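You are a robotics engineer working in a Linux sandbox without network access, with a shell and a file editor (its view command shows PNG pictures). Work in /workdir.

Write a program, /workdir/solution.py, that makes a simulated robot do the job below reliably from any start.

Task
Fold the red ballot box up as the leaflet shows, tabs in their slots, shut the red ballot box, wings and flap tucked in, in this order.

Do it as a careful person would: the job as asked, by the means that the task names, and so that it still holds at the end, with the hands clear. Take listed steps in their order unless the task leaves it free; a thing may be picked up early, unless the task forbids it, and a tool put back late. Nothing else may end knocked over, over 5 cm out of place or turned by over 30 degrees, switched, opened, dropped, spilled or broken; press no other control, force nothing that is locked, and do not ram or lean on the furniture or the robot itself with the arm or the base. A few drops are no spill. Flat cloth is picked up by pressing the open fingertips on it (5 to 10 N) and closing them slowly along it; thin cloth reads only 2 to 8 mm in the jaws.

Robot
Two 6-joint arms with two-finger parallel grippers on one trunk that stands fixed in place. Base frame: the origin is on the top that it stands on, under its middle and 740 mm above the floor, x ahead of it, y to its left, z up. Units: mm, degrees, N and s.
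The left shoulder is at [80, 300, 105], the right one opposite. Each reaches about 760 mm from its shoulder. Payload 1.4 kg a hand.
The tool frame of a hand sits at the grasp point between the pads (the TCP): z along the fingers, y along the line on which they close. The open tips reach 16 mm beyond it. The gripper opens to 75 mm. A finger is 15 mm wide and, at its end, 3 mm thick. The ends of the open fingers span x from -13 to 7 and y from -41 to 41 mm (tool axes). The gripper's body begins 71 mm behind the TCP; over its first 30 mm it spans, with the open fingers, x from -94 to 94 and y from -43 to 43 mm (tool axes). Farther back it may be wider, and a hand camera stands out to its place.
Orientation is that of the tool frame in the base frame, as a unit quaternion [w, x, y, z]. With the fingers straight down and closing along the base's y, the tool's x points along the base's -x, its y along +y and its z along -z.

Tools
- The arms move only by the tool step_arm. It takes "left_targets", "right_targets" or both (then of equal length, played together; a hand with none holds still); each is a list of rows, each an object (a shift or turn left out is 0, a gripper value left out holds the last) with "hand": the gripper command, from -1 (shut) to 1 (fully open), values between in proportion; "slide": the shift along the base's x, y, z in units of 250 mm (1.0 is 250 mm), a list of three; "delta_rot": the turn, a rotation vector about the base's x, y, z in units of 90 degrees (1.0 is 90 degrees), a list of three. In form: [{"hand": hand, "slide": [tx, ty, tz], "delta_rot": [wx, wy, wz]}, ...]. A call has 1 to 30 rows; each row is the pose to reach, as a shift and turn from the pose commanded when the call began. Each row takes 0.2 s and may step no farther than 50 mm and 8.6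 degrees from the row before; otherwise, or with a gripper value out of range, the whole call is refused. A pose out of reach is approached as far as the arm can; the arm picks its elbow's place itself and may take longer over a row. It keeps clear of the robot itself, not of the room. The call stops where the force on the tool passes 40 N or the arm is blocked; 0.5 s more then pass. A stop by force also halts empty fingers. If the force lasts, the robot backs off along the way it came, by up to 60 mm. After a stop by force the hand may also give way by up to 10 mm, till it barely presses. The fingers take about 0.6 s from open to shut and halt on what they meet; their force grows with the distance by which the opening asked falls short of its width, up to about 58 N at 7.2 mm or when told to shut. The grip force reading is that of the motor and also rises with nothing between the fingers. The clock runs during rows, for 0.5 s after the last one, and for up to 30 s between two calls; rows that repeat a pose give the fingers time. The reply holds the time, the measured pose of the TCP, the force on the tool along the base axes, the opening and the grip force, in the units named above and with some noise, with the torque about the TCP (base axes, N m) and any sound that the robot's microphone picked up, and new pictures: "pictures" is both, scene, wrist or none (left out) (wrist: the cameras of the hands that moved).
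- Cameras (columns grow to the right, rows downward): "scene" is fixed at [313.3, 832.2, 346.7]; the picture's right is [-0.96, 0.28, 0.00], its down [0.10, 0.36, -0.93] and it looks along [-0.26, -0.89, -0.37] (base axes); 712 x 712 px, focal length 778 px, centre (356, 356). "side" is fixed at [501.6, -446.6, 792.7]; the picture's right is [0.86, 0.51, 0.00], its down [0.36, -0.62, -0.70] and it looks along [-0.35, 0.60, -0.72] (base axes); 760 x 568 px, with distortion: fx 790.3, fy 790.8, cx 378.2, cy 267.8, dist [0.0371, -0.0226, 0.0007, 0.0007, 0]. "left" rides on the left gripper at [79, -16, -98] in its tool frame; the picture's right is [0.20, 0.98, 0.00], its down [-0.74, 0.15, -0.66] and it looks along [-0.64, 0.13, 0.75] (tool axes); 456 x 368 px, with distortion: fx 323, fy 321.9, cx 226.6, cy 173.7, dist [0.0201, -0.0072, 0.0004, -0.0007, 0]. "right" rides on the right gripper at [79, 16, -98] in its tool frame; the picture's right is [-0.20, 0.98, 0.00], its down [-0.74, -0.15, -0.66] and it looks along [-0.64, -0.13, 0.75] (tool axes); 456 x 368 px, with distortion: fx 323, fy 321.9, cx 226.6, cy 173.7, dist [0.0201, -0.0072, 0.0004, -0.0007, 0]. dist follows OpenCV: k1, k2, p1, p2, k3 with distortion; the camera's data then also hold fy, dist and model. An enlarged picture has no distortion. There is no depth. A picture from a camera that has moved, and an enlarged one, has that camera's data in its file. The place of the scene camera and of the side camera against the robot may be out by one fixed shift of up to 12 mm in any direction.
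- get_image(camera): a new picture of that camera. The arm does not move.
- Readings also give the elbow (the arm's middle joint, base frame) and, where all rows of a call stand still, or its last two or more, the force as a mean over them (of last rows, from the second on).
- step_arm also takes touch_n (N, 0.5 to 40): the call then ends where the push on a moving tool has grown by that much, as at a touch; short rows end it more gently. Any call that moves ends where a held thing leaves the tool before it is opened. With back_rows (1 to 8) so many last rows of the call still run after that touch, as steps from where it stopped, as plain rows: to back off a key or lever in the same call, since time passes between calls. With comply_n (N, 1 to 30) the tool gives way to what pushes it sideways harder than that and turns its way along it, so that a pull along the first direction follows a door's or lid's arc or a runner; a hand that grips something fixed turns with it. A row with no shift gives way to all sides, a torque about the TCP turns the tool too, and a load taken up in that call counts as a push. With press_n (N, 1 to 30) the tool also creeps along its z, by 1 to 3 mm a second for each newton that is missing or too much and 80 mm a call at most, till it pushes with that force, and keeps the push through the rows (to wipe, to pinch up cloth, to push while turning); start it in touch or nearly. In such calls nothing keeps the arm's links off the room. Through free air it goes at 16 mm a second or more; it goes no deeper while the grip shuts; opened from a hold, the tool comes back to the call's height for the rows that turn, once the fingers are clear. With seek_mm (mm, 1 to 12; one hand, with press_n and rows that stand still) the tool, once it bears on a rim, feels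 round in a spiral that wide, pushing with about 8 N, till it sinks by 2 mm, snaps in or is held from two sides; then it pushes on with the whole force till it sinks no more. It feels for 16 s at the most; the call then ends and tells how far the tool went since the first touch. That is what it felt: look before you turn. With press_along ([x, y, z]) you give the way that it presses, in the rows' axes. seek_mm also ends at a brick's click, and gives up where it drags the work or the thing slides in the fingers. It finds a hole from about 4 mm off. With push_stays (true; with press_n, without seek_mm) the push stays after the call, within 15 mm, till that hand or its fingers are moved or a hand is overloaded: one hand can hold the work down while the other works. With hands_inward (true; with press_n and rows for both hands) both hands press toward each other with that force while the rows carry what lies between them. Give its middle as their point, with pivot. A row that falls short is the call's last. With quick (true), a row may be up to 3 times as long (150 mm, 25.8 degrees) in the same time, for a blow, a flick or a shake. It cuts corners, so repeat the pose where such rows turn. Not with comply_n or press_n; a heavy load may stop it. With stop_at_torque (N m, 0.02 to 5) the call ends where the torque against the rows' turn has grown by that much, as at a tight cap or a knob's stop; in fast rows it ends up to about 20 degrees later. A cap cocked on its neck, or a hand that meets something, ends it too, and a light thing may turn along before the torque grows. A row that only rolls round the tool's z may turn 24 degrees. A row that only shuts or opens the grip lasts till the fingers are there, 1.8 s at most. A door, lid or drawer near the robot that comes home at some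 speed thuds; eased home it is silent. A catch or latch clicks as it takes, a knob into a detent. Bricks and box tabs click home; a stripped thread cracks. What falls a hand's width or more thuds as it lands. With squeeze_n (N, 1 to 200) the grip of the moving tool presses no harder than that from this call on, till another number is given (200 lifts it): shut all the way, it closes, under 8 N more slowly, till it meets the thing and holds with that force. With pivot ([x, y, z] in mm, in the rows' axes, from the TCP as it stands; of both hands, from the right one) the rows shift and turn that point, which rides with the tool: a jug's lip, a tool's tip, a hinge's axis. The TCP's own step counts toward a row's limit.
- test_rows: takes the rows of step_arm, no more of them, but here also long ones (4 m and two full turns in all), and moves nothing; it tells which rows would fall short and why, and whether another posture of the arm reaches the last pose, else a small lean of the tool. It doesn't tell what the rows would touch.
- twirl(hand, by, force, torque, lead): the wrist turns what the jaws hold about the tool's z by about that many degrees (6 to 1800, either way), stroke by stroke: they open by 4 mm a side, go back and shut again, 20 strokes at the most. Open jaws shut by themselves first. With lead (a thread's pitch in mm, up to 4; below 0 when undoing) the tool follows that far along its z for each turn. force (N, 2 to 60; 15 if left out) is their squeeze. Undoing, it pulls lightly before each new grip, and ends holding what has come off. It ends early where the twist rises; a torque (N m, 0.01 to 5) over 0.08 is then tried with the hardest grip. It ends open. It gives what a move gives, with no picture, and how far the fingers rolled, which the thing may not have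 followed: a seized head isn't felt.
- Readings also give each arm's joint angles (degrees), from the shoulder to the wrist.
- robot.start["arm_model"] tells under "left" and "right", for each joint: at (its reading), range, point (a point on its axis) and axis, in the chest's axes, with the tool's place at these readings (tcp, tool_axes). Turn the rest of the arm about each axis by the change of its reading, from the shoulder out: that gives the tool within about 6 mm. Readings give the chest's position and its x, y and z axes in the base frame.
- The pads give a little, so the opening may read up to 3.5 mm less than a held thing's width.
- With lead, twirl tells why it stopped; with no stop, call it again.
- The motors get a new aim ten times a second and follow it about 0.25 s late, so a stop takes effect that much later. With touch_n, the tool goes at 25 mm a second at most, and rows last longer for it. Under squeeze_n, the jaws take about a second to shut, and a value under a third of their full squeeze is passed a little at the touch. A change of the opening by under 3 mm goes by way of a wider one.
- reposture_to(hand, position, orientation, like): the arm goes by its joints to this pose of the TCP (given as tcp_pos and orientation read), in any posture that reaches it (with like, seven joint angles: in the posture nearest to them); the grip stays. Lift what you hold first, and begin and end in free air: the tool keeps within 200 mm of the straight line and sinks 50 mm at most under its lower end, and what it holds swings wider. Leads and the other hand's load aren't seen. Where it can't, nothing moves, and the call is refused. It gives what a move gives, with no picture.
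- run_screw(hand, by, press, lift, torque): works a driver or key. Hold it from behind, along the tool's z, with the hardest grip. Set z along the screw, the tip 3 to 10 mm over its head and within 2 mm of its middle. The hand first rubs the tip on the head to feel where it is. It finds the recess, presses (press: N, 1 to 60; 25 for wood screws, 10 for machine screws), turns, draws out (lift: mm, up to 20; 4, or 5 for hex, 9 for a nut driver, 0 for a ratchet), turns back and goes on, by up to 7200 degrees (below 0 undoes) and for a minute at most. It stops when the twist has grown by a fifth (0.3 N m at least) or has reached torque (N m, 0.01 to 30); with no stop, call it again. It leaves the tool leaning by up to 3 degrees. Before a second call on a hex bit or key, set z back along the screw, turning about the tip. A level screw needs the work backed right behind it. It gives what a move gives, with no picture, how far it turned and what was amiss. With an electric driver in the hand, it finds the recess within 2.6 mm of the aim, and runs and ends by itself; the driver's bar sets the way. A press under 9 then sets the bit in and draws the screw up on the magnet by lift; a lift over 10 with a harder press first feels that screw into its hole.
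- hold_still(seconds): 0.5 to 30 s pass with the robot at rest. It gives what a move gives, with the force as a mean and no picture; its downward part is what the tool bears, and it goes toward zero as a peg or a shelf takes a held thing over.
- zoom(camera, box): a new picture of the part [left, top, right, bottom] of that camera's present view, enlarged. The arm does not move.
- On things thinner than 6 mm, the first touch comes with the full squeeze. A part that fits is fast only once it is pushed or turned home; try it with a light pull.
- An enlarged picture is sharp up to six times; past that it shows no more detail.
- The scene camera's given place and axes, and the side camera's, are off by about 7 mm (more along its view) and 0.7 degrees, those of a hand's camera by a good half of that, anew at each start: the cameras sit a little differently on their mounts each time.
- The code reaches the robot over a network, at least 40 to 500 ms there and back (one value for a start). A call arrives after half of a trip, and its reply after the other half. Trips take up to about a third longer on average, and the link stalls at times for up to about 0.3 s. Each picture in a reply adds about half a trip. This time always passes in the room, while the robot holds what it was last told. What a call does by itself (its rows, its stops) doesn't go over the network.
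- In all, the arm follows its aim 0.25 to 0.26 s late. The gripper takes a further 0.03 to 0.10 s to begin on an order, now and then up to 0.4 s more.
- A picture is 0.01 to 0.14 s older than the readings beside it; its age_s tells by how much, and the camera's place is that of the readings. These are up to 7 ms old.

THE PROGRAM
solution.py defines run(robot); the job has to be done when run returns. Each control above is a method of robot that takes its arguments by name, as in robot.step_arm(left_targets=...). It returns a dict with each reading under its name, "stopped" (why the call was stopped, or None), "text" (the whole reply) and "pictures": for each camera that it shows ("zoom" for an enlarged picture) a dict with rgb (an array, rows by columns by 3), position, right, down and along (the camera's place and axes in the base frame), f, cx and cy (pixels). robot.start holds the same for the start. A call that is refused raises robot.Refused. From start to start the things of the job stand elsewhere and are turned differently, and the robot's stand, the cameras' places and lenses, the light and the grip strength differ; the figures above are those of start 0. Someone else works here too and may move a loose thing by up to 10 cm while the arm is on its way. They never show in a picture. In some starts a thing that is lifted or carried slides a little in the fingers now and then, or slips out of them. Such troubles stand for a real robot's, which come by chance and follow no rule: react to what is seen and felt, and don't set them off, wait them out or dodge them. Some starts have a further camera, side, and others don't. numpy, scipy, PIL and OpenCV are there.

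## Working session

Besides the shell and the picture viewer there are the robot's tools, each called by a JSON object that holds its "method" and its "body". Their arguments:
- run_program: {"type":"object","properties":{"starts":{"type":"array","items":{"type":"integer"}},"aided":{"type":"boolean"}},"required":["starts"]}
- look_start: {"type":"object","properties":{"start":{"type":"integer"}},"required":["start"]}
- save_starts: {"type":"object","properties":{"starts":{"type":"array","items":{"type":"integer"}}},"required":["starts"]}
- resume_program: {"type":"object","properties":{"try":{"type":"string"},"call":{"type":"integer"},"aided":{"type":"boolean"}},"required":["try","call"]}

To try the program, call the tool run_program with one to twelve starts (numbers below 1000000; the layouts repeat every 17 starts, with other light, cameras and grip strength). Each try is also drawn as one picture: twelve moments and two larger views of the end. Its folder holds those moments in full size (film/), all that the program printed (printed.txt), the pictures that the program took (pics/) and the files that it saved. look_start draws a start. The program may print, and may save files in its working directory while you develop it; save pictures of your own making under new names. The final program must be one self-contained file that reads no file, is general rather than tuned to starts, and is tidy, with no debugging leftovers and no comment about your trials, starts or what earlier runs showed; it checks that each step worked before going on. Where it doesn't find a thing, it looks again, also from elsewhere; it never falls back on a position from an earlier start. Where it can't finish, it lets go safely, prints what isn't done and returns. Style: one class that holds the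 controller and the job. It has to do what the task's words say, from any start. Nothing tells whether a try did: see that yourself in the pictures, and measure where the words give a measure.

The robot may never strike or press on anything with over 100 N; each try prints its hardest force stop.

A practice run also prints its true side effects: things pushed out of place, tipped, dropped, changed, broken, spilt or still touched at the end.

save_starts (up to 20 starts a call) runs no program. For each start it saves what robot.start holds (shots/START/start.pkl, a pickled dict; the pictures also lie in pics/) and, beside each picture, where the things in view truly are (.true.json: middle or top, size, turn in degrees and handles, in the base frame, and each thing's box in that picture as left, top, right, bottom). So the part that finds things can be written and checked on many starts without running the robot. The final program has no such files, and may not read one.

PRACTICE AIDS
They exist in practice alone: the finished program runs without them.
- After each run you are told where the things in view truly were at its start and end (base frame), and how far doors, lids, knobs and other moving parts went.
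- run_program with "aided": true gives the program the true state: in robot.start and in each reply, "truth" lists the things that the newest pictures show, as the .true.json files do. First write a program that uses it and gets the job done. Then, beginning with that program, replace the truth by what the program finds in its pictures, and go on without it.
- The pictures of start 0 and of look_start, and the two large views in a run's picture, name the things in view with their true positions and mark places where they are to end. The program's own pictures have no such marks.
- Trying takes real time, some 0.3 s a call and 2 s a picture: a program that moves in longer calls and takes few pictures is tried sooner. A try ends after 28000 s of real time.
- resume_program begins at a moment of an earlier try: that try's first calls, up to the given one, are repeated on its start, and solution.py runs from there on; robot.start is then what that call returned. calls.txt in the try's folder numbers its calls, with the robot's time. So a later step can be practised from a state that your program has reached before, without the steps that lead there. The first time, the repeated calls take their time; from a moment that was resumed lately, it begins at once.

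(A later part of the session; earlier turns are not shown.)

```bash
cd /workdir && cat dev/d_job.py
```

```text
    # ------------------------------------------------------------ handling

    def press(self, hand, aim):
        """Brings the shut fingers down on an aim and presses with its push."""
        self.travel(hand, self.moved(aim, (0, 0, 20)))
        self.move(12, hold=1, **{hand: self.moved(aim, (0, 0, -2), 0.2)})
        self.move(12, hold=2, **{hand: self.moved(aim, (0, 0, -2), 1)})

    def lift_off(self, hand, by=(0, 0, 30), grip=None):
        """Takes the load off a hand where it is, and draws it away."""
        here = self.aim(self.tip(hand), self.box_axes().T @ self.pose(hand)[1], grip=grip)
        self.move(20, **{hand: [here, self.moved(here, by)]})

    def pin(self, hand, points, way, leans):
        """Presses the floor down at one of some points, clear of the other hand's way and of what that folds."""
        ways = ([self.aim((*point, 2 * HALF + 6 * abs(r[2, 0])), r, (0, 0, -20), 0, angles=angles, touch=["floor"])
                 for angles in ({}, zip(NAMES[1:], way[-1].state[6:]))]
                for r in tool_turns(leans) for point in points)
        self.press(hand, self.roomiest(hand, ways, self.sweep(OTHER[hand], way[-3:]), 20)[0])

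    def push_aim(self, crease, angle, panel, point, r, angles=(), touch=()):
        """The aim at which the shut fingers bear on a panel's outside, near a point, with a crease at an angle."""
        angles = {crease: angle, **dict(angles)}
        place, frame = self.spot(panel, (*point, 0), angles)
        skin = BLADE_SKIN @ r.T @ frame + (*point, 0)
        depth = skin[on_panel(INDEX[panel], skin[:, :2]), 2].max()
        _, hinge, (dx, dy), _ = PANELS[crease]
        lever = abs(np.subtract(point, hinge) @ (dy, -dx))
        force = MOMENT[crease.rstrip("+-")] / lever * np.clip((angle - self.angle(crease)) / 20, 0, 1)
        return self.aim(place - (depth + HALF) * frame[:, 2], r, force * frame[:, 2], 0, angles=angles,
                        touch=[panel, *touch])

    # ------------------------------------------------------------ the front wall

    def find_table_edge(self, hand):
        """Feels for the table's far edge, beside the blank."""
        frames, near, far = panel_frames(self.box), 230.0, 430.0
        lines = [block(np.arange(near + 40, far, 10), (y,), (0,)) for y in SIGN[hand] * np.arange(0, 420, 10)]
        y = next(line[0, 1] for line in lines[12:] if card_distance(frames, line).min() > 22)
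        r = self.box_axes().T @ axes((0.15, 0, -1), (0, -SIGN[hand], 0))
        for _ in range(4):
            x = (near + far) / 2
            aim = self.aim(self.to_box(np.array([x, y, 15])), r, grip=0)
            self.travel(hand, aim, margin=10)
            self.move(12, hold=2, **{hand: self.moved(aim, (0, 0, -27))})
            near, far = (x, far) if self.pose(hand)[0][2] > -4.5 else (near, x)
            self.move(**{hand: aim})
        self.edge = far + 4

    def drag_blank(self, hand, shift):
        """Presses on the flat blank's middle and slides it along the table."""
        along = self.box_axes().T @ np.r_[shift, 0]
        along += 9 * unit(along)
        ways = ([self.aim((0, y, 3) + t * along, r, 3.2 * unit(along) - (0, 0, 9), 0, touch=NAMES) for t in (0, 0.5, 1)]
                for r in tool_turns((0, 20)) for y in (45, 20, -10))
        way = self.roomiest(hand, ways, enough=35)
        start = self.moved(way[0], (0, 0, 0))
        start.load = (np.array([0, 0, -9.0]), start.load[1])
        self.press(hand, start)
        self.move(10, hold=1, **{hand: [self.moved(a, (0, 0, -2), 1) for a in way]})
        self.lift_off(hand)
        self.box[:2] += shift

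    def raise_front(self, hand):
        other = OTHER[hand]
        self.find_table_edge(hand)
        self.travel(hand, self.home[hand])
        x = 45 * np.sign(self.box_axes()[0, 0])
        for _ in range(4):
            lack = self.edge + 6 - self.to_base((x, -95, 0))[0]
            if abs(lack - -8) < 14:
                break
            self.drag_blank(other, (lack + 8, 0))
            self.travel(other, self.home[other])
            self.look()
        self.check('edge')
        self.scoop_front(hand, x)

    def scoop_front(self, hand, x):
        other = OTHER[hand]
        ways = ([self.push_aim("front", a, "front", (x, y), r) for a, y in
                 ((-4, -110), (12, -110), (30, -107), (50, -104), (70, -104), (90, -104), (110, -104), (128, -104), (144, -104))]
                for r in blade_turns((0, 1, 0), (40, 34, 28, 22)))
        way = self.roomiest(hand, ([self.moved(w[0], (0, -30, z)) for z in (45, 0)] + w for w in ways), MAST_BALLS, 18)
        points = [p for p in product((x, 0, -x), (25, 40)) if self.to_base((*p, 0))[0] < self.edge - 35]
        self.pin(other, points, way, (0, 20, 35))
        self.travel(hand, way[0])
        self.follow(hand, way[1:], 2.5)
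        self.move(**{hand: [self.moved(a, (0, 0, 0)) for a in way[-2:-5:-1]] + [self.moved(way[-4], (0, -35, 10))]})
        self.box[STATE["front"]] = sprung(144)
        self.lift_off(other, (0, 0, 40))
        self.look()

    # ------------------------------------------------------------ the front wall as a handle

    def stations(self, goal):
        """Places (x, y, z, yaw) of the box on the way to a goal (x, y, yaw)."""
        change = np.array([*goal[:2], 0, goal[2]]) - self.box[:4]
        change[3] = (change[3] + 180) % 360 - 180
        return [self.box[:4] + t * change for t in np.linspace(0, 1, 2 + int(abs(change[3]) / 15))]

    def take_hold(self, hand, goal, leans=(0, 20, -20), places=(0,), other=None):
        """Grips the front wall from above, in a way that lets the box be taken to a goal."""
        ways = ([self.aim((x, -56.5, 24), r, grip=44, box=box, touch=["front"]) for box in self.stations(goal)]
                for lean in leans for x in places for side in (1, -1)
                for r in [axes((sind(lean), 0, -cosd(lean)), (side, 0, 0))])
        aim = self.roomiest(hand, ways, other)[0]
        over = self.moved(aim, (0, -40 * cosd(self.angle("front")), 0))
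        self.travel(hand, self.moved(over, (0, 0, 55)))
        offset = self.follow(hand, over, 2.5, 2)
        self.move(hold=4, **{hand: self.moved(aim, offset, grip=0)})
        self.holder, self.handle = hand, (self.to_box(aim.pose[0]), self.box_axes().T @ aim.pose[1])
        self.box[STATE["front"]] = 90

    def held_aim(self, box=None, lift=0.0, tilt=0.0, press=0.0):
        """The holding hand's aim for a place of the box, lifted, or tilted so that its + end rises."""
        (place, r), lean, pivot = self.handle, turn(y=-tilt), np.array([-98 * np.sign(tilt), 0, 0])
        return self.aim(pivot + lean @ (place - pivot) + (0, 0, lift), lean @ r, (0, 0, -press), 0, box=box)

    def carry(self, goal):
        stations = self.stations(goal)
        self.move(**{self.holder: [self.held_aim(box, 3) for box in stations]})
        self.box[:4] = stations[-1]
        self.follow(self.holder, self.held_aim(), 2.5, 2)

    def let_go(self):
        hand, self.holder = self.holder, None
        here = self.aim(self.tip(hand), self.handle[1], grip=44)
        self.move(hold=3, **{hand: here})
        self.move(**{hand: self.moved(here, (0, 0, 60))})

    # ------------------------------------------------------------ the back wall

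    def back_ways(self, x):
        for r in blade_turns((0, -1, 0), (54, 48, 42)):
            way = [self.push_aim("back", a, "flap", (x, y), r) for a, y in ((5, 274), (20, 270), (38, 266), (56, 262), (74, 258), (92, 250))]
            way += [self.push_aim("back", a, "lid", (x, y), r) for a, y in ((102, 200), (106, 145))]
            way += [self.push_aim("back", a, "back", (x, 106), r, {"lid": min(0, 125 - a)}, ["lid"]) for a in (108, 122, 136, 146, 154)]
            yield [self.moved(way[0], (0, 30, z)) for z in (30, 0)] + way

    def raise_back(self, hand, goal):
        other, end = OTHER[hand], np.sign(cosd(goal[2]))
        self.travel(other, self.home[other])
        self.take_hold(hand, goal)
        self.carry(goal);self.look()
        way = self.roomiest(other, self.back_ways(52 * end))
        self.travel(other, way[0])
        self.move(hold=2, **{hand: self.held_aim(tilt=13 * end)})
        self.follow(other, way[1:3], 3, 1)
        self.move(**{hand: self.held_aim()})
        self.let_go()
        upright, aslant = (self.aim((48 * end, -22, 2), turn(x=lean) @ axes((0, 0, -1), (-end, 0, 0)), (0, 0, -20), 0, touch=["floor"])
                           for lean in (8, 38))
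        self.press(hand, upright)
        self.follow(other, way[3:-5], 8, 0)
        self.move(10, **{hand: aslant});self.snap('lean','side');self.show('lean')
        self.verbose=1
        self.follow(other, way[-5:], 2)
        self.verbose=0
        self.snap('end');self.show('end')
        self.move(**{other: [self.moved(a, (0, 0, 0)) for a in way[:-6:-2]] + [self.moved(way[-5], (0, 60, 10))]})
        self.move(10, **{hand: upright})
        self.lift_off(hand, (0, 0, 80))
        self.look()

    # ------------------------------------------------------------ ears and side walls

    def ear_ways(self, wall, end, top=146):
        name, side = f"{wall} ear{MARK[end]}", 1 if wall == "back" else -1
        first = self.angle(name)
        angles = np.linspace(first - 12, top, 2 + int((top - first) / 24))
        for lean, swing, roll in product((40, 50, 28), (0.3, 0), range(0, 360, 45)):
            r = turn(y=end * lean) @ turn(z=roll) @ DOWN
            way = [self.push_aim(name, a, name, (134 * end, 76 * side), turn(z=-end * side * swing * (a - 30)) @ r, (),
                                 ["floor", "outer" + MARK[end]])
                   for a in angles]
            yield [self.moved(way[0], (30 * end, 5 * side, 30))] + way

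    def fold_ear(self, hand, wall, end):
        name = f"{wall} ear{MARK[end]}"
        way = self.roomiest(hand, self.ear_ways(wall, end), enough=20)
        self.travel(hand, way[0])
        self.follow(hand, way[1:], 2);self.snap('ear','side');self.show('ear')
        self.box[STATE[name]] = sprung(way[-1].state[STATE[name]])
        back = [self.moved(a, (0, 0, 0)) for a in way[::-1] if a.state[STATE[name]] > self.angle(name) - 30]
        self.move(**{hand: back + [self.moved(back[-1], (30 * end, 0, 30))]})

    def side_ways(self, end):
        outer, inner = "outer" + MARK[end], "inner" + MARK[end]
        for y, r in product((0, 30, -30), blade_turns((-end, 0, 0), (54, 48, 42))):
            way = [self.push_aim(outer, a, inner, (x * end, y), r) for a, x in ((9, 216), (28, 213), (50, 210), (72, 208), (92, 205))]
            yield [self.moved(way[0], (30 * end, 0, z)) for z in (30, 0)] + way

    def raise_side(self, hand, end):
        way = self.roomiest(hand, self.side_ways(end), enough=18)
        self.travel(hand, way[0])
        self.move(hold=2, **{self.holder: self.held_aim(tilt=8 * end)});self.snap('tilt','side');self.show('tilt')
        self.follow(hand, way[1:3], 3, 1)
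        self.move(**{self.holder: self.held_aim(press=4)})
        self.follow(hand, way[3:], 3, 1);self.snap('side','side');self.show('side')
        self.move(**{hand: [self.moved(a, (12 * end, 0, -8)) for a in way[:-4:-1]] + [self.moved(way[-3], (45 * end, 0, -10))]})
        self.box[STATE["outer" + MARK[end]]] = sprung(92)

    def nudge_back(self, hand, end):
        """Pushes the back wall upright by its wing, so that its ears lie low enough for the side walls."""
        wing = "wing" + MARK[end]
        ways = ([self.push_aim("back", a, wing, (122 * end, 186), r, angles, ["lid"])
                 for a, angles in ((self.angle("back") - 10, {}), (85, {}), (96, {"lid": 4, wing: 4}))]
                for back, slant, roll in product((20, 8, -4), (50, 65, 35), range(0, 360, 45))
                for r in [turn(x=-back) @ turn(y=end * slant) @ turn(z=roll) @ DOWN])
        way = self.roomiest(hand, ways, enough=18)
        self.travel(hand, way[0])
        self.follow(hand, way[1:], 4, 1);self.snap('nudge','side');self.show('nudge')
        self.move(**{hand: [self.moved(a, (0, 0, 0)) for a in way[::-1]]})

    def roll_ways(self, end):
        outer, top, inner = (name + MARK[end] for name in ("outer", "top", "inner"))
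        for slant, y, side in product((8, 16, 24, 0), (-14, -26, -2), (-1,)):
            way = []
            for wall, roll, lean in ((self.angle(outer) - 14, 0, 38), (62, 10, 36), (82, 18, 32), (90, 38, 26), (90, 62, 22),
                                     (90, 86, 20), (90, 108, 16), (90, 130, 10), (90, 150, 3), (90, 166, 0), (90, 180, 0)):
                angles = {outer: wall, top: roll / 2, inner: roll / 2}
                place, frame = self.spot(inner, (214 * end, y, -HALF), angles)
                r = turn(x=slant) @ turn(y=end * lean) @ axes((0, 0, -1), (0, side, 0))
                grip = 70 if roll < 90 else (100.5 - end * place[0]) / cosd(lean)
                push = MOMENT["inner"] / 50 * frame[:, 2] * min(1, (roll + 1) / 18) if roll < 90 else (-2.5 * end, 0, -2.4 * sind(roll))
                way.append(self.aim(place, r, push, grip, (0, -end * np.sign(r[0, 1]) * grip / 2, 0), angles,
                                    touch=[outer, top, inner, "floor", "front ear" + MARK[end], "back ear" + MARK[end]]))
            yield [self.moved(way[0], (25 * end, 0, 0))] + way

    def roll_side(self, hand, end):
        way = self.roomiest(hand, self.roll_ways(end), enough=18)
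        self.travel(hand, way[0])
        offset = self.follow(hand, way[1:5], 9, 0)
        self.follow(hand, way[5:-1], 2, 0, offset)
        self.seat_tabs(hand, end, way[-1])

    def seat_tabs(self, hand, end, last):
        """Pinches the double wall and slides down it, which drags the tabs into their slots."""
        upright, y = self.box_axes().T @ last.pose[1], self.to_box(last.pose[0])[1]

        def aim(lean, grip, z, press):
            return self.aim((89.6 * end, y, z), turn(y=-end * lean) @ upright, (0, 0, -press), grip,
                            (0, -end * np.sign(upright[0, 1]) * (grip + 2) / 2, 0))

        self.clicks = 0
        for step in ((0, 11, 26, 8), (0, 8, 24, 12), (8, 10, 22, 12), (14, 13, 20, 10)):
            self.move(10, hold=4, **{hand: aim(*step)});self.show('seat',[hand])
            if self.clicks >= 2:
                break
        self.move(hold=3, **{hand: aim(0, 40, 20, 0)})
        self.move(**{hand: aim(0, 40, 95, 0)})
        for name, angle in (("outer", 90), ("top", 83), ("inner", 97), ("front ear", 90), ("back ear", 90)):
            self.box[STATE[name + MARK[end]]] = angle
        self.look()

    # ------------------------------------------------------------ the lid

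    def flap_ways(self, end):
        for slant, y in product((0, 15, -15, 30), (256,)):
            way = []
            for angle in np.linspace(self.angle("flap"), 116, 5):
                place, frame = self.spot("flap", (58 * end, y, 0), {"flap": angle})
                way.append(self.aim(place, frame @ axes((-end * cosd(slant), -sind(slant), 0), (0, -1, 0)), grip=0,
                                    angles={"flap": angle}, touch=["flap"]))
            yield [self.moved(way[0], (x * end, 0, 0), grip=60) for x in (45, 0)] + way

    def crease_flap(self, hand, end):
        """Grips the flap from the side and rolls it forward."""
        way = self.roomiest(hand, self.flap_ways(end), enough=18)
        self.travel(hand, way[0])
        offset = self.follow(hand, way[1], 3, 2)
        self.move(hold=3, **{hand: self.moved(way[2], offset)});self.snap('flap','side');self.show('flap')
        self.move(hold=2, **{hand: [self.moved(a, offset) for a in way[3:]]});self.snap('flap');self.show('flap')
        self.move(**{hand: [self.moved(a, offset) for a in way[-2:-4:-1]]})
        self.move(hold=2, **{hand: self.moved(way[-3], offset, grip=30)})
        self.move(**{hand: self.moved(way[-3], (55 * end, 0, 0), grip=30)})
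        self.box[STATE["flap"]] = sprung(108)
        self.look()

    def wing_ways(self, end):
        wing = "wing" + MARK[end]
        origin, lid = self.spot("lid", (0, 0, 0))
        for slant in (65, 75, 55, 85):
            r = lid @ axes((-end * sind(slant), -cosd(slant), 0), (0, 1, 0))
            yield [self.aim(origin + lid @ (x * end, 182, z), r, lid @ (-end * sind(angle), 0, cosd(angle)) * force, grip,
                            (0, np.sign(r[:, 1] @ lid[:, 2]) * grip / 2, 0), {wing: angle}, touch=[wing, "lid"])
                   for x, z, grip, angle, force in ((160, -25, 60, 0, 0), (126, -25, 60, 0, 0), (124, 14, 70, 20, 1),
                                                    (108, 38, 70, 60, 1.8), (88, 45, 70, 90, 2.4), (66, 40, 56, 118, 2.6),
                                                    (50, 30, 38, 142, 1.5), (43, 21, 24, 156, 0), (43, 12, 13, 165, 0))]

    def fold_wing(self, hand, end):
        """Sweeps a wing round with one finger and pinches it onto the lid."""
        way = self.roomiest(hand, self.wing_ways(end), enough=18)
        self.travel(hand, way[0])
        self.verbose=2
        offset = self.follow(hand, way[1:], 3, 1)
        self.verbose=0
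        self.move(**{hand: [self.moved(a, offset) for a in way[-2:-6:-1]] + [self.moved(way[-5], (50 * end, 0, 0))]})
        self.box[STATE["wing" + MARK[end]]] = sprung(165)
        self.look()

    def tuck_ways(self, x):
        """Ways on which a fingertip on the flap steers the lid down and the flap behind the front wall."""
        back, lid, flap = (self.angle(name) for name in ("back", "lid", "flap"))
        stages = [(back + lid - 8, flap - 8, 4, 0), (back + lid, flap, 4, 0), (108, 68, 8, 60), (124, 82, 14, 95), (136, 96, 22, 115),
                  (144, 104, 28, 130), (151, 104, 28, 140), (157, 102, 28, 150)]
        for slant, side, more in product((25, 35, 12, 45), (1, -1), (0, 10)):
            way = []
            for total, angle, lean, moment in stages:
                angles = {"back": 83, "lid": total - 83, "flap": angle}
                r = turn(x=lean + more) @ turn(y=-np.sign(x) * slant) @ axes((0, 0, -1), (side, 0, 0))
                aim, (_, frame) = self.push_aim("flap", angle, "flap", (x, 267), r, angles, ["front"]), self.spot("flap", (0, 0, 0), angles)
                across = 3.3 * max(0, angle - flap + 8 * (moment > 0)) / 38
                along = (moment - across * (38 + 109 * cosd(angle))) / (109 * sind(angle))
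                aim.load = (self.box_axes() @ frame @ (0, along, across), aim.load[1])
                way.append(aim)
            yield way

    def tuck_flap(self, hand, end):
        """Shuts the lid while the other hand presses the box down by the side wall at that end."""
        other = OTHER[hand]
        way = self.roomiest(hand, self.tuck_ways(40 * end), MAST_BALLS, 18)
        pins = ([self.aim((94.6 * end, y, 66), turn(x=slant) @ turn(y=end * lean) @ axes((0, 0, -1), (0, side, 0)), (0, 0, -22), 0,
                          touch=[n + MARK[end] for n in ("outer", "top", "inner", "front ear", "back ear")], angles=angles)
                 for angles in ({}, zip(NAMES[1:], way[-1].state[6:]))]
                for lean, slant, side, y in product((38, 48), (0, 15, -15), (1, -1), (-5,)))
        pin = self.roomiest(other, pins, self.sweep(hand, way), 14)[0]
        self.travel(other, self.moved(pin, (0, 0, 25)))
        offset = self.follow(other, self.moved(pin, (0, 0, 5)), 1.2, 3)
        self.move(8, hold=2, **{other: self.moved(pin, offset - (0, 0, 2), 0.3)})
        self.move(8, hold=2, **{other: self.moved(pin, offset - (0, 0, 2), 1)});self.snap('pin');self.show('pin')
        self.travel(hand, way[0])
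        self.verbose=2
        offset = self.follow(hand, way[1:6], 2.5, 3)
        self.follow(hand, way[6:], 2.5, 1, offset)
        self.verbose=0
        self.lift_off(hand, (0, -35, 25))
        self.box[6:] = way[-1].state[6:]
        self.look();self.check('tucked')
        self.press_lid(hand, end)
        self.lift_off(other, (20 * end, 0, 40))

    def press_lid(self, hand, end):
        ways = ([self.push_aim("lid", total - self.angle("back"), "lid", (0, 205), r, {"flap": 270 - total - 8}, ["flap"])
                 for total in (self.angle("back") + self.angle("lid") - 10, 170, 181)]
                for r in tool_turns((20, 35)))
        way = self.roomiest(hand, ways, enough=20)
        self.travel(hand, way[0])
        self.follow(hand, way[1:], 1.5, 3);self.snap('shut');self.show('shut')
        self.lift_off(hand, (0, 0, 50))
```

```bash
cd /workdir && cat dev/c_ctl.py
```

```text
class Unfinished(Exception):
    """A step of the job could not be done."""


class BallotBoxJob:
    """Controller and job: calibrates on the blank, then folds the box step by step."""

    ARM_SPREAD = np.array([9, 9, 4, 0.6, 1.2, 0.3, 1.2, 1.2, 1.2, 2.5, 2, 4, 4, 4, 4, 0.6, 0.6, 0.6])
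    CAMERA_SPREAD = np.array([8, 8, 8, 0.7, 0.7, 0.7])

    def __init__(self, robot):
        self.robot = robot
        self.reading = robot.start
        self.box = np.zeros(len(STATE))
        self.clicks = 0
        self.edge = np.inf                               # x of the table's far edge
        self.error = {h: np.zeros(18) for h in HANDS}    # stand, joint offsets, camera mount
        self.mount, self.eye, self.fixed = {}, {}, {}
        self.holder = self.handle = None                 # the hand that grips the front wall, and its pose there
        self.sent = {h: self.read_pose(h) for h in HANDS}
        self.grip = {h: 75.0 for h in HANDS}
        self.home = {h: np.array([0, 15, 82, 78, 90, 0.0]) for h in HANDS}
        self.load = {h: (np.zeros(3), np.zeros(3)) for h in HANDS}    # force, and where on the tool
        for name, picture in robot.start["pictures"].items():
            view = make_view(picture, name)
            if name in HANDS:
                p, r = chain(name, np.delete(robot.start["arm_model"][name]["at"], 2))[0]
                self.mount[name], self.eye[name] = ((view.given[0] - p) @ r, r.T @ view.given[1]), view
            else:
                self.fixed[name], self.error[name] = view, np.zeros(6)

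    # ------------------------------------------------------------ readings

    def call(self, control, **arguments):
        reply = getattr(self.robot, control)(**arguments)
        if "left_tcp_pos" in reply:
            self.reading = reply
        self.clicks += "".join(re.findall("heard: .*", reply["text"])).count("click")
        return reply

    def read_pose(self, hand):
        r = Rotation.from_quat(np.roll(self.reading[hand + "_orientation"], -1)).as_matrix()
        return self.reading[hand + "_tcp_pos"] + TIP * r[:, 2], r

    def joints(self, hand):
        return joints_for(hand, self.read_pose(hand))

    def pose(self, hand):
        """Where the tool truly is, bent by what it pushes with."""
        q = self.joints(hand)
        return true_pose(hand, q, self.error[hand], sag(hand, q) - FLEX * torques(hand, q, *self.load[hand]))

    def opening(self, hand):
        return self.reading[hand + "_gripper_width"]

    def force(self, hand):
        """The force on the tool along the box's axes."""
        return np.array(self.reading.get(hand + "_mean force", self.reading[hand + "_contact_force"])) @ self.box_axes()

    def box_axes(self):
        return turn(z=self.box[3])

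    def to_base(self, point):
        return self.box_axes() @ point + [self.box[0], self.box[1], 0]

    def to_box(self, point):
        return (point - np.array([self.box[0], self.box[1], 0])) @ self.box_axes()

    def tip(self, hand):
        return self.to_box(self.pose(hand)[0])

    def state(self, angles=()):
        state = self.box.copy()
        for name, value in dict(angles).items():
            state[STATE[name]] = value
        return state

    def spot(self, panel, point, angles=()):
        """Place and axes of a point of the flat blank, in the box's axes, with some creases at other angles."""
        state = np.r_[np.zeros(6), self.state(angles)[6:]]
        r, p = (part[INDEX[panel]] for part in panel_frames(state))
        return r @ point + p, r

    def angle(self, name):
        return self.box[STATE[name]]

    # ------------------------------------------------------------ motion

    def aim(self, place, r, push=(0, 0, 0), grip=None, at=(0, 0, 0), angles=(), box=None, touch=()):
        """A waypoint in the box's axes: the place for the tool's point `at`, tool axes and the force to push with.

        The box may by then have other crease angles, or stand elsewhere (x, y, z, yaw)."""
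        state = self.state(angles)
        state[:4] = state[:4] if box is None else box
        b = turn(z=state[3])
        return SimpleNamespace(pose=(b @ (place - r @ at) + [*state[:2], 0], b @ r), load=(b @ push, np.array(at)),
                               grip=grip, state=state, touch=touch)

    def moved(self, aim, by, push=0.0, grip=None):
        """An aim shifted along the box's axes, with a share of its push."""
        return SimpleNamespace(pose=(aim.pose[0] + turn(z=aim.state[3]) @ by, aim.pose[1]), state=aim.state,
                               touch=aim.touch, load=(push * aim.load[0], aim.load[1]), grip=aim.grip if grip is None else grip)

    def command(self, hand, aim):
        """The motor angles to ask for, so that the soft arm gets to an aim."""
        q = motor_angles(hand, aim.pose, self.error[hand])
        return q + (GIVE + FLEX) * torques(hand, q, *aim.load)

    def move(self, step=25.0, hold=0, **ways):
        """Takes one or both hands through their waypoints, in step with each other."""
        ways = {h: w if isinstance(w, list) else [w] for h, w in ways.items()}
        self.drive({h: [(self.command(h, a), a.grip) for a in w] for h, w in ways.items()}, step, hold)
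        for hand, way in ways.items():
            self.load[hand] = way[-1].load

    def drive(self, ways, step=25.0, hold=0):
        """Plays lists of (motor angles, opening), straight in joint space between them."""
        rows, now = {h: [] for h in ways}, {h: joints_for(h, self.sent[h]) for h in ways}
        for k in range(max(map(len, ways.values()))):
            goals = {h: (np.clip(w[min(k, len(w) - 1)][0], LOW + 1, HIGH - 1), w[min(k, len(w) - 1)][1])
                     for h, w in ways.items()}
            count = 1
            for hand, (q, _) in goals.items():
                poses = [chain(hand, now[hand] + (q - now[hand]) * t)[0] for t in np.linspace(0, 1, 5)]
                for (p0, r0), (p1, r1) in zip(poses, poses[1:]):
                    count = max(count, int(4 * max(np.linalg.norm(p1 - p0) / step,
                                                   np.linalg.norm(turn_of(r1 @ r0.T)) / 7.5) + 0.999))
            for hand, (q, grip) in goals.items():
                self.grip[hand] = self.grip[hand] if grip is None else grip
                rows[hand] += [(now[hand] + (q - now[hand]) * (i + 1) / count, self.grip[hand]) for i in range(count)]
                now[hand] = q
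        rows = {h: r + r[-1:] * hold for h, r in rows.items()}
        for first in range(0, max(map(len, rows.values())), 30):
            targets = {}
            for hand, all_rows in rows.items():
                (p0, r0), part = self.sent[hand], [(chain(hand, q)[0], grip) for q, grip in all_rows[first:first + 30]]
                targets[hand + "_targets"] = [
                    {"slide": ((p - TIP * r[:, 2] - p0 + TIP * r0[:, 2]) / 250).tolist(),
                     "delta_rot": (turn_of(r @ r0.T) / 90).tolist(), "hand": float(np.clip(grip / 37.5 - 1, -1, 1))}
                    for (p, r), grip in part]
                self.sent[hand] = part[-1][0]
            reply = self.call("step_arm", **targets)
            if reply["stopped"] or "out of reach" in reply["text"]:
                for hand in rows:
                    self.sent[hand] = self.read_pose(hand)
                slid = re.search(r"row (\d+) \((\w+) hand\): the held thing left", reply["text"])
                if slid and slid[2] != self.holder:
                    return self.drive({h: r[first + int(slid[1]) - 1:] for h, r in rows.items()}, step)
                raise Unfinished(reply["stopped"] or "a pose was out of reach")

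    def shape(self, hand):
        return np.vstack(arm_shape(hand, self.joints(hand), self.opening(hand), self.error[hand]))

    def rooms(self, hand, q, opening, frames, other, touch=None):
        """How far an arm keeps from its own root, the mast, the other arm, the table and the card.

        At work the fingers need less room, and none from the panels that they are to touch."""
        root, middle, tool = arm_shape(hand, q, opening, self.error[hand])
        outer = np.vstack([middle, tool])
        size, slack = outer[:, 3], np.zeros(len(outer))
        if touch is not None:
            slack[len(middle):][:2 * len(FINGER_SKIN)] = np.tile(np.minimum(2.2 + FINGER_SKIN[:, 2] / 36, 1), 2)
        table = np.where(outer[:, 0] > self.edge, np.hypot(outer[:, 0] - self.edge, outer[:, 2].clip(0)), outer[:, 2])
        card = np.minimum(card_distance(frames, outer[:, :3], [n for n in NAMES if n not in (touch or ())]) + 8 * slack,
                          card_distance(frames, outer[:, :3], touch or ()) + 35 * slack)
        return np.array([gap(tool, root), gap(outer, MAST_BALLS), gap(np.vstack([root, outer]), other),
                         (table + 35 * slack - size).min(), (card - size).min()])

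    def sweep(self, hand, way):
        """Balls that cover an arm along a way."""
        return np.vstack([np.vstack(arm_shape(hand, motor_angles(hand, a.pose, self.error[hand]), a.grip or 0,
                                              self.error[hand])) for a in way[::-2]])

    def room(self, hand, way, other, floor=-np.inf):
        """The least room along a way; the count ends once it is under the floor."""
        least = np.inf
        for aim in way[-1:] + way[:-1]:
            q, asked = motor_angles(hand, aim.pose, self.error[hand]), self.command(hand, aim)
            least = min(least, 3 * joint_room(q), 3 * joint_room(asked) + 6)
            if least > floor:
                root, _, tool = arm_shape(hand, asked, aim.grip or 0, self.error[hand])
                least = min(least, gap(tool, root) + 3,
                            *self.rooms(hand, q, aim.grip or 0, panel_frames(aim.state), other, aim.touch))
            if least <= floor:
                break
        return least

    def roomiest(self, hand, ways, other=None, enough=25):
        """The first of some ways that has room enough, or else the one with the most room."""
        other, best, most = self.shape(OTHER[hand]) if other is None else other, None, 3
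        for way in ways:
            room = self.room(hand, way, other, most)
            if room > most:
                best, most = way, room
            if most >= enough:
                break
        if best is None:
            raise Unfinished(f"the {hand} hand has no room to work")
        return best

    def follow(self, hand, way, within=2.0, tries=4, offset=(0, 0, 0)):
        """Goes through aims and corrects for what the soft arm lacks; gives the last correction."""
        way = way if isinstance(way, list) else [way]
        for k, aim in enumerate(way + way[-1:] * tries):
            self.move(hold=1, **{hand: self.moved(aim, offset, 1)})
            lack = (aim.pose[0] - self.pose(hand)[0]) @ turn(z=aim.state[3])
            self.trace(hand, aim, lack, offset)
            if k >= len(way) - 1 and np.linalg.norm(lack) < within:
                break
            offset = np.clip(offset + 0.8 * np.clip(lack, -12, 12), -25, 25)
        return offset

    def travel(self, hand, goal, grip=None, margin=20, hold=0):
        """Takes a hand through free air to an aim or to motor angles."""
        if isinstance(goal, SimpleNamespace):
            goal, grip = motor_angles(hand, goal.pose, self.error[hand]), goal.grip
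        start, grip = joints_for(hand, self.sent[hand]), self.grip[hand] if grip is None else grip
        goal, frames, other = np.clip(goal, LOW + 1, HIGH - 1), panel_frames(self.box), self.shape(OTHER[hand])
        opening = max(grip, self.grip[hand])
        ends = [(q, self.rooms(hand, q, opening, frames, other)) for q in (start, goal)]

        def is_free(q):
            need = np.min([room - 3 + 0.1 * np.linalg.norm((q - end) * SWEEP) for end, room in ends], 0)
            return (self.rooms(hand, q, opening, frames, other) > np.minimum(need, margin)).all()

        way = free_way(start, goal, is_free)
        if way is None:
            raise Unfinished(f"there is no free way for the {hand} hand")
        self.load[hand] = np.zeros((2, 3))
        self.drive({hand: [(q, grip) for q in way]}, 45, hold)

    def take_over(self, hand):
        """Sets the commanded pose to a known one, a little above where the hand is."""
        p, r = self.read_pose(hand)
        p = p + [-20, 0, 10]
        self.call("reposture_to", hand=hand, position=(p - TIP * r[:, 2]).tolist(),
                  orientation=np.roll(Rotation.from_matrix(r).as_quat(), 1).tolist())
        self.sent[hand] = (p, r)

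    # ------------------------------------------------------------ looking

    def camera_pose(self, view, error=None):
        error = self.error[view.camera] if error is None else error
        if view.camera not in HANDS:
            return view.given[0] + error[:3], view.given[1] @ turn(*error[3:])
        p, r = true_pose(view.camera, view.joints[view.camera], error, view.bent)
        place, look = self.mount[view.camera]
        return p + r @ (place + error[12:15]), r @ look @ turn(*error[15:])

    def note_robot(self, view):
        """Stores with a view how the robot stood."""
        view.joints = {h: self.joints(h) for h in HANDS}
        view.openings = {h: self.opening(h) for h in HANDS}
        if view.camera in HANDS:
            hand, (place, look) = view.camera, self.mount[view.camera]
            r = view.given[1] @ look.T
            q = view.joints[hand] = joints_for(hand, (view.given[0] - r @ place, r))
            view.bent = sag(hand, q) - FLEX * torques(hand, q, *self.load[hand])
        self.mask_robot(view, self.error)
        return view

    def mask_robot(self, view, errors):
        view.rods, view.hands = list(MAST), []
        for hand, q in view.joints.items():
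            own, margin = hand == view.camera, 7 if errors[hand].any() else 18
            view.hands.append((true_pose(hand, q, errors[hand], view.bent if own else None), view.openings[hand],
                               5 if own else margin))
            view.rods += [(a, b, size + margin - 3) for a, b, size in arm_rods(hand, q, errors[hand])[:9 if own else 12]]

    def picture(self, camera):
        """A new view; a fixed camera is zoomed in on the box."""
        if camera in HANDS:
            return self.note_robot(make_view(self.call("get_image", camera=camera)["pictures"][camera], camera))
        whole, (r, p) = self.fixed[camera], panel_frames(self.box)
        panel = RIM[:, 0].astype(int)
        pixels = project(whole, self.camera_pose(whole), np.einsum("nij,nj->ni", r[panel, :, :2], RIM[:, 1:3]) + p[panel])
        middle = (pixels.min(0) + pixels.max(0)) / 2
        half = whole.size * np.clip((np.ptp(pixels, axis=0) / whole.size).max() * 0.65, 0.1, 0.5)
        middle = np.clip(middle, half, whole.size - half)
        box = [int(v) for v in (*(middle - half), *(middle + half))]
        return self.note_robot(make_view(self.call("zoom", camera=camera, box=box)["pictures"]["zoom"], camera))

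    def spread(self, shift=0.0, yaw=0.0, tilt=0.0, **creases):
        spread = np.zeros(len(STATE))
        spread[:6] = shift, shift, tilt, yaw, tilt, tilt
        for name, value in creases.items():
            spread[STATE[name]] = value
        return spread

    def fit_box(self, views, spread, reaches=(14, 9, 5, 3, 3), start=None):
        """Fits the box's state to views; each hand camera may be off by a little."""
        poses, n = [self.camera_pose(v) for v in views], len(STATE)
        slack = [[0.25] * 2 if v.camera in HANDS else [0, 0] for v in views]

        def model(x):
            frames = panel_frames(x[:n])
            return [((p, r @ turn(*x[n + 2 * k:n + 2 * k + 2])), frames) for k, (p, r) in enumerate(poses)]

        none = np.zeros(2 * len(views))
        fit = fit_edges(views, model, np.r_[self.box if start is None else start, none], np.r_[self.box, none],
                        np.r_[spread, np.ravel(slack)], reaches)
        fit.x = fit.x[:n]
        return fit

    # ------------------------------------------------------------ calibration

    def find_blank(self):
        views = [self.note_robot(make_view(self.call("get_image", camera=c)["pictures"][c], c)) for c in self.fixed]
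        score, (x, y, yaw) = search_blank(views, [self.camera_pose(v) for v in views])
        self.box[:] = 0
        self.box[[0, 1, 3]] = x, y, yaw
        return score

    def survey_aims(self, hand):
        """Varied postures from which the hand's camera sees much of the blank."""
        s, frames, random = SIGN[hand], panel_frames(self.box), np.random.default_rng(0)
        view = self.eye[hand]
        place, look = self.mount[hand]
        options = []
        for _ in range(1500):
            tip = self.to_base([random.uniform(-130, 130), random.uniform(-120, 100), random.uniform(50, 150)])
            r = (turn(z=np.degrees(np.arctan2(tip[1] - 300 * s, tip[0] - 60))) @ turn(y=random.uniform(-45, 15))
                 @ turn(x=random.uniform(-45, 45)) @ turn(z=random.uniform(-100, 100)) @ DOWN)
            q = joints_for(hand, (tip, r))
            if joint_room(q) < 10 or s * tip[1] < -70 or not self.is_roomy(hand, q):
                continue
            view.rods, view.hands = MAST, [((tip, r), 0, 5)]
            pixels = silhouette(view, (tip + r @ place, r @ look), frames, RIM[::3])[2]
            if len(pixels) > 30:
                options.append((np.sqrt(len(pixels)) * np.linalg.det(np.cov(pixels.T)) ** 0.25, q))
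            if len(options) >= 90:
                break
        options = [q for _, q in sorted(options, key=lambda o: -o[0])[:45]]
        chosen = options[:1]
        while len(chosen) < min(8, len(options)):
            chosen.append(max(options, key=lambda q: min(np.linalg.norm((q - c) * [2, 2, 2, 1.5, 1.5, 0.6])
                                                         for c in chosen)))
        return chosen[:1] + sorted(chosen[1:], key=lambda q: q[5])

    def is_roomy(self, hand, q):
        """Whether the uncalibrated hand stays over the blank, well above it and away from the robot."""
        root, middle, tool = arm_shape(hand, q, 0, self.error[hand])
        depth = self.to_box(tool[:, :3])[:, 1]
        return ((tool[:, 2] - tool[:, 3]).min() > 40 and gap(tool, root) > 25 and depth.max() < 230
                and depth.min() > -260 and gap(np.vstack([middle, tool]), MAST_BALLS) > 40)

    def calibrate(self):
        """Finds the errors of arms and cameras, and the blank's place, from pictures of the flat blank."""
        views = [self.picture(c) for c in self.fixed]
        self.adjust(views, [], (14, 9, 5, 3))
        apexes = []
        for hand in HANDS:
            for k, q in enumerate(self.survey_aims(hand)):
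                self.travel(hand, q, 0, 30, hold=2)
                views.append(self.picture(hand))
                self.add_view(views, k == 0)
            apexes += self.see_fingertips(hand, views)
            self.travel(hand, self.home[hand], 0)
        return self.adjust(views, apexes, (5, 3, 3))

    def add_view(self, views, first):
        """Brings the newest hand view into the calibration of its arm."""
        view, frames = views[-1], panel_frames(self.box)
        hand, pose = view.camera, self.camera_pose(view)
        du, dv = np.degrees(picture_shift(view, pose, frames, 54 if first else 36) / view.focal)

        def moved(x):
            return pose[0] + x[:3], pose[1] @ turn(*x[3:])

        def follow(x):
            p, r = moved(x)
            tool = r @ (self.mount[hand][1] @ turn(*self.error[hand][15:])).T
            k = HANDS.index(hand)
            view.hands[k] = ((p - tool @ (self.mount[hand][0] + self.error[hand][12:15]), tool), *view.hands[k][1:])

        fit = fit_edges([view], lambda x: [(moved(x), frames)], [0, 0, 0, dv, -du, 0], np.zeros(6),
                        np.array([10, 10, 10, 4, 4, 4.0]), (16, 12, 8, 5, 3, 3), before=follow)
        if fit.share[0] < 0.6:
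            views.pop()
            return
        view.match = match_edges(view, moved(fit.x), frames, 2)
        own = [v for v in views if v.camera == hand]

        def errors(x):
            return np.concatenate([edge_errors(v, self.camera_pose(v, x), frames, v.match) / 3 for v in own]
                                  + [x / self.ARM_SPREAD])

        x = self.error[hand].copy()
        for _ in range(3):
            base = errors(x)
            x -= np.linalg.lstsq(np.column_stack([(errors(x + d) - base) / 0.02 for d in 0.02 * np.eye(18)]), base,
                                 rcond=None)[0]
        self.error[hand] = x

    def see_fingertips(self, hand, views):
        """Pixels of the fingertips, open and shut, seen against the plain floor of the blank."""
        end = np.sign(self.to_box(SHOULDER[hand])[0])
        options = [axes((0, 0.45 * y, -1), (0, y, 0)) for y in (1, -1)]
        options = [self.aim((10 * end, 0, 40), r) for r in options]
        aim = max(options, key=lambda a: joint_room(self.command(hand, a)))
        found = []
        for grip, sides in ((75, (1, -1)), (0, (0,))):
            aim.grip = grip
            self.travel(hand, aim, hold=5)
            view = self.picture(hand)
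            views.append(view)
            p, r = self.pose(hand)
            for side in sides:
                point = np.array([5.7, side * (self.opening(hand) / 2 + 1.1), -0.5])
                guess, behind = project(view, self.camera_pose(view), p + np.array([point, point - [0, 0, 8]]) @ r.T)
                apex = finger_apex(view, guess, unit(guess - behind))
                if apex is not None:
                    found.append((view, point, apex))
        return found

    def adjust(self, views, apexes, reaches):
        """One fit of the blank's place and all errors to all views."""
        names = sorted({v.camera for v in views})
        spreads = [self.ARM_SPREAD if c in HANDS else self.CAMERA_SPREAD for c in names]
        cuts = np.cumsum([3] + [len(s) for s in spreads])

        def errors_of(x):
            return {**self.error, **dict(zip(names, np.split(x, cuts)[1:]))}

        def model(x):
            state, errors = np.zeros(len(STATE)), errors_of(x)
            state[[0, 1, 3]] = x[:3]
            frames = panel_frames(state)
            return [(self.camera_pose(v, errors[v.camera]), frames) for v in views]

        def apex_errors(x):
            out = [np.zeros(0)]
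            for view, point, pixel in apexes:
                error, (place, look) = errors_of(x)[view.camera], self.mount[view.camera]
                out.append((project(view, (place + error[12:15], look @ turn(*error[15:])), point) - pixel) / 0.5)
            return np.concatenate(out)

        def mask(x):
            for view in views:
                self.mask_robot(view, errors_of(x))

        x = np.concatenate([self.box[[0, 1, 3]]] + [self.error[c] for c in names])
        fit = fit_edges(views, model, x, np.r_[x[:3], np.zeros(len(x) - 3)], np.concatenate([[50, 50, 20]] + spreads),
                        reaches, apex_errors, mask)
        self.box[[0, 1, 3]], self.error = fit.x[:3], errors_of(fit.x)
        fit.apex = apex_errors(fit.x)
        return fit
```

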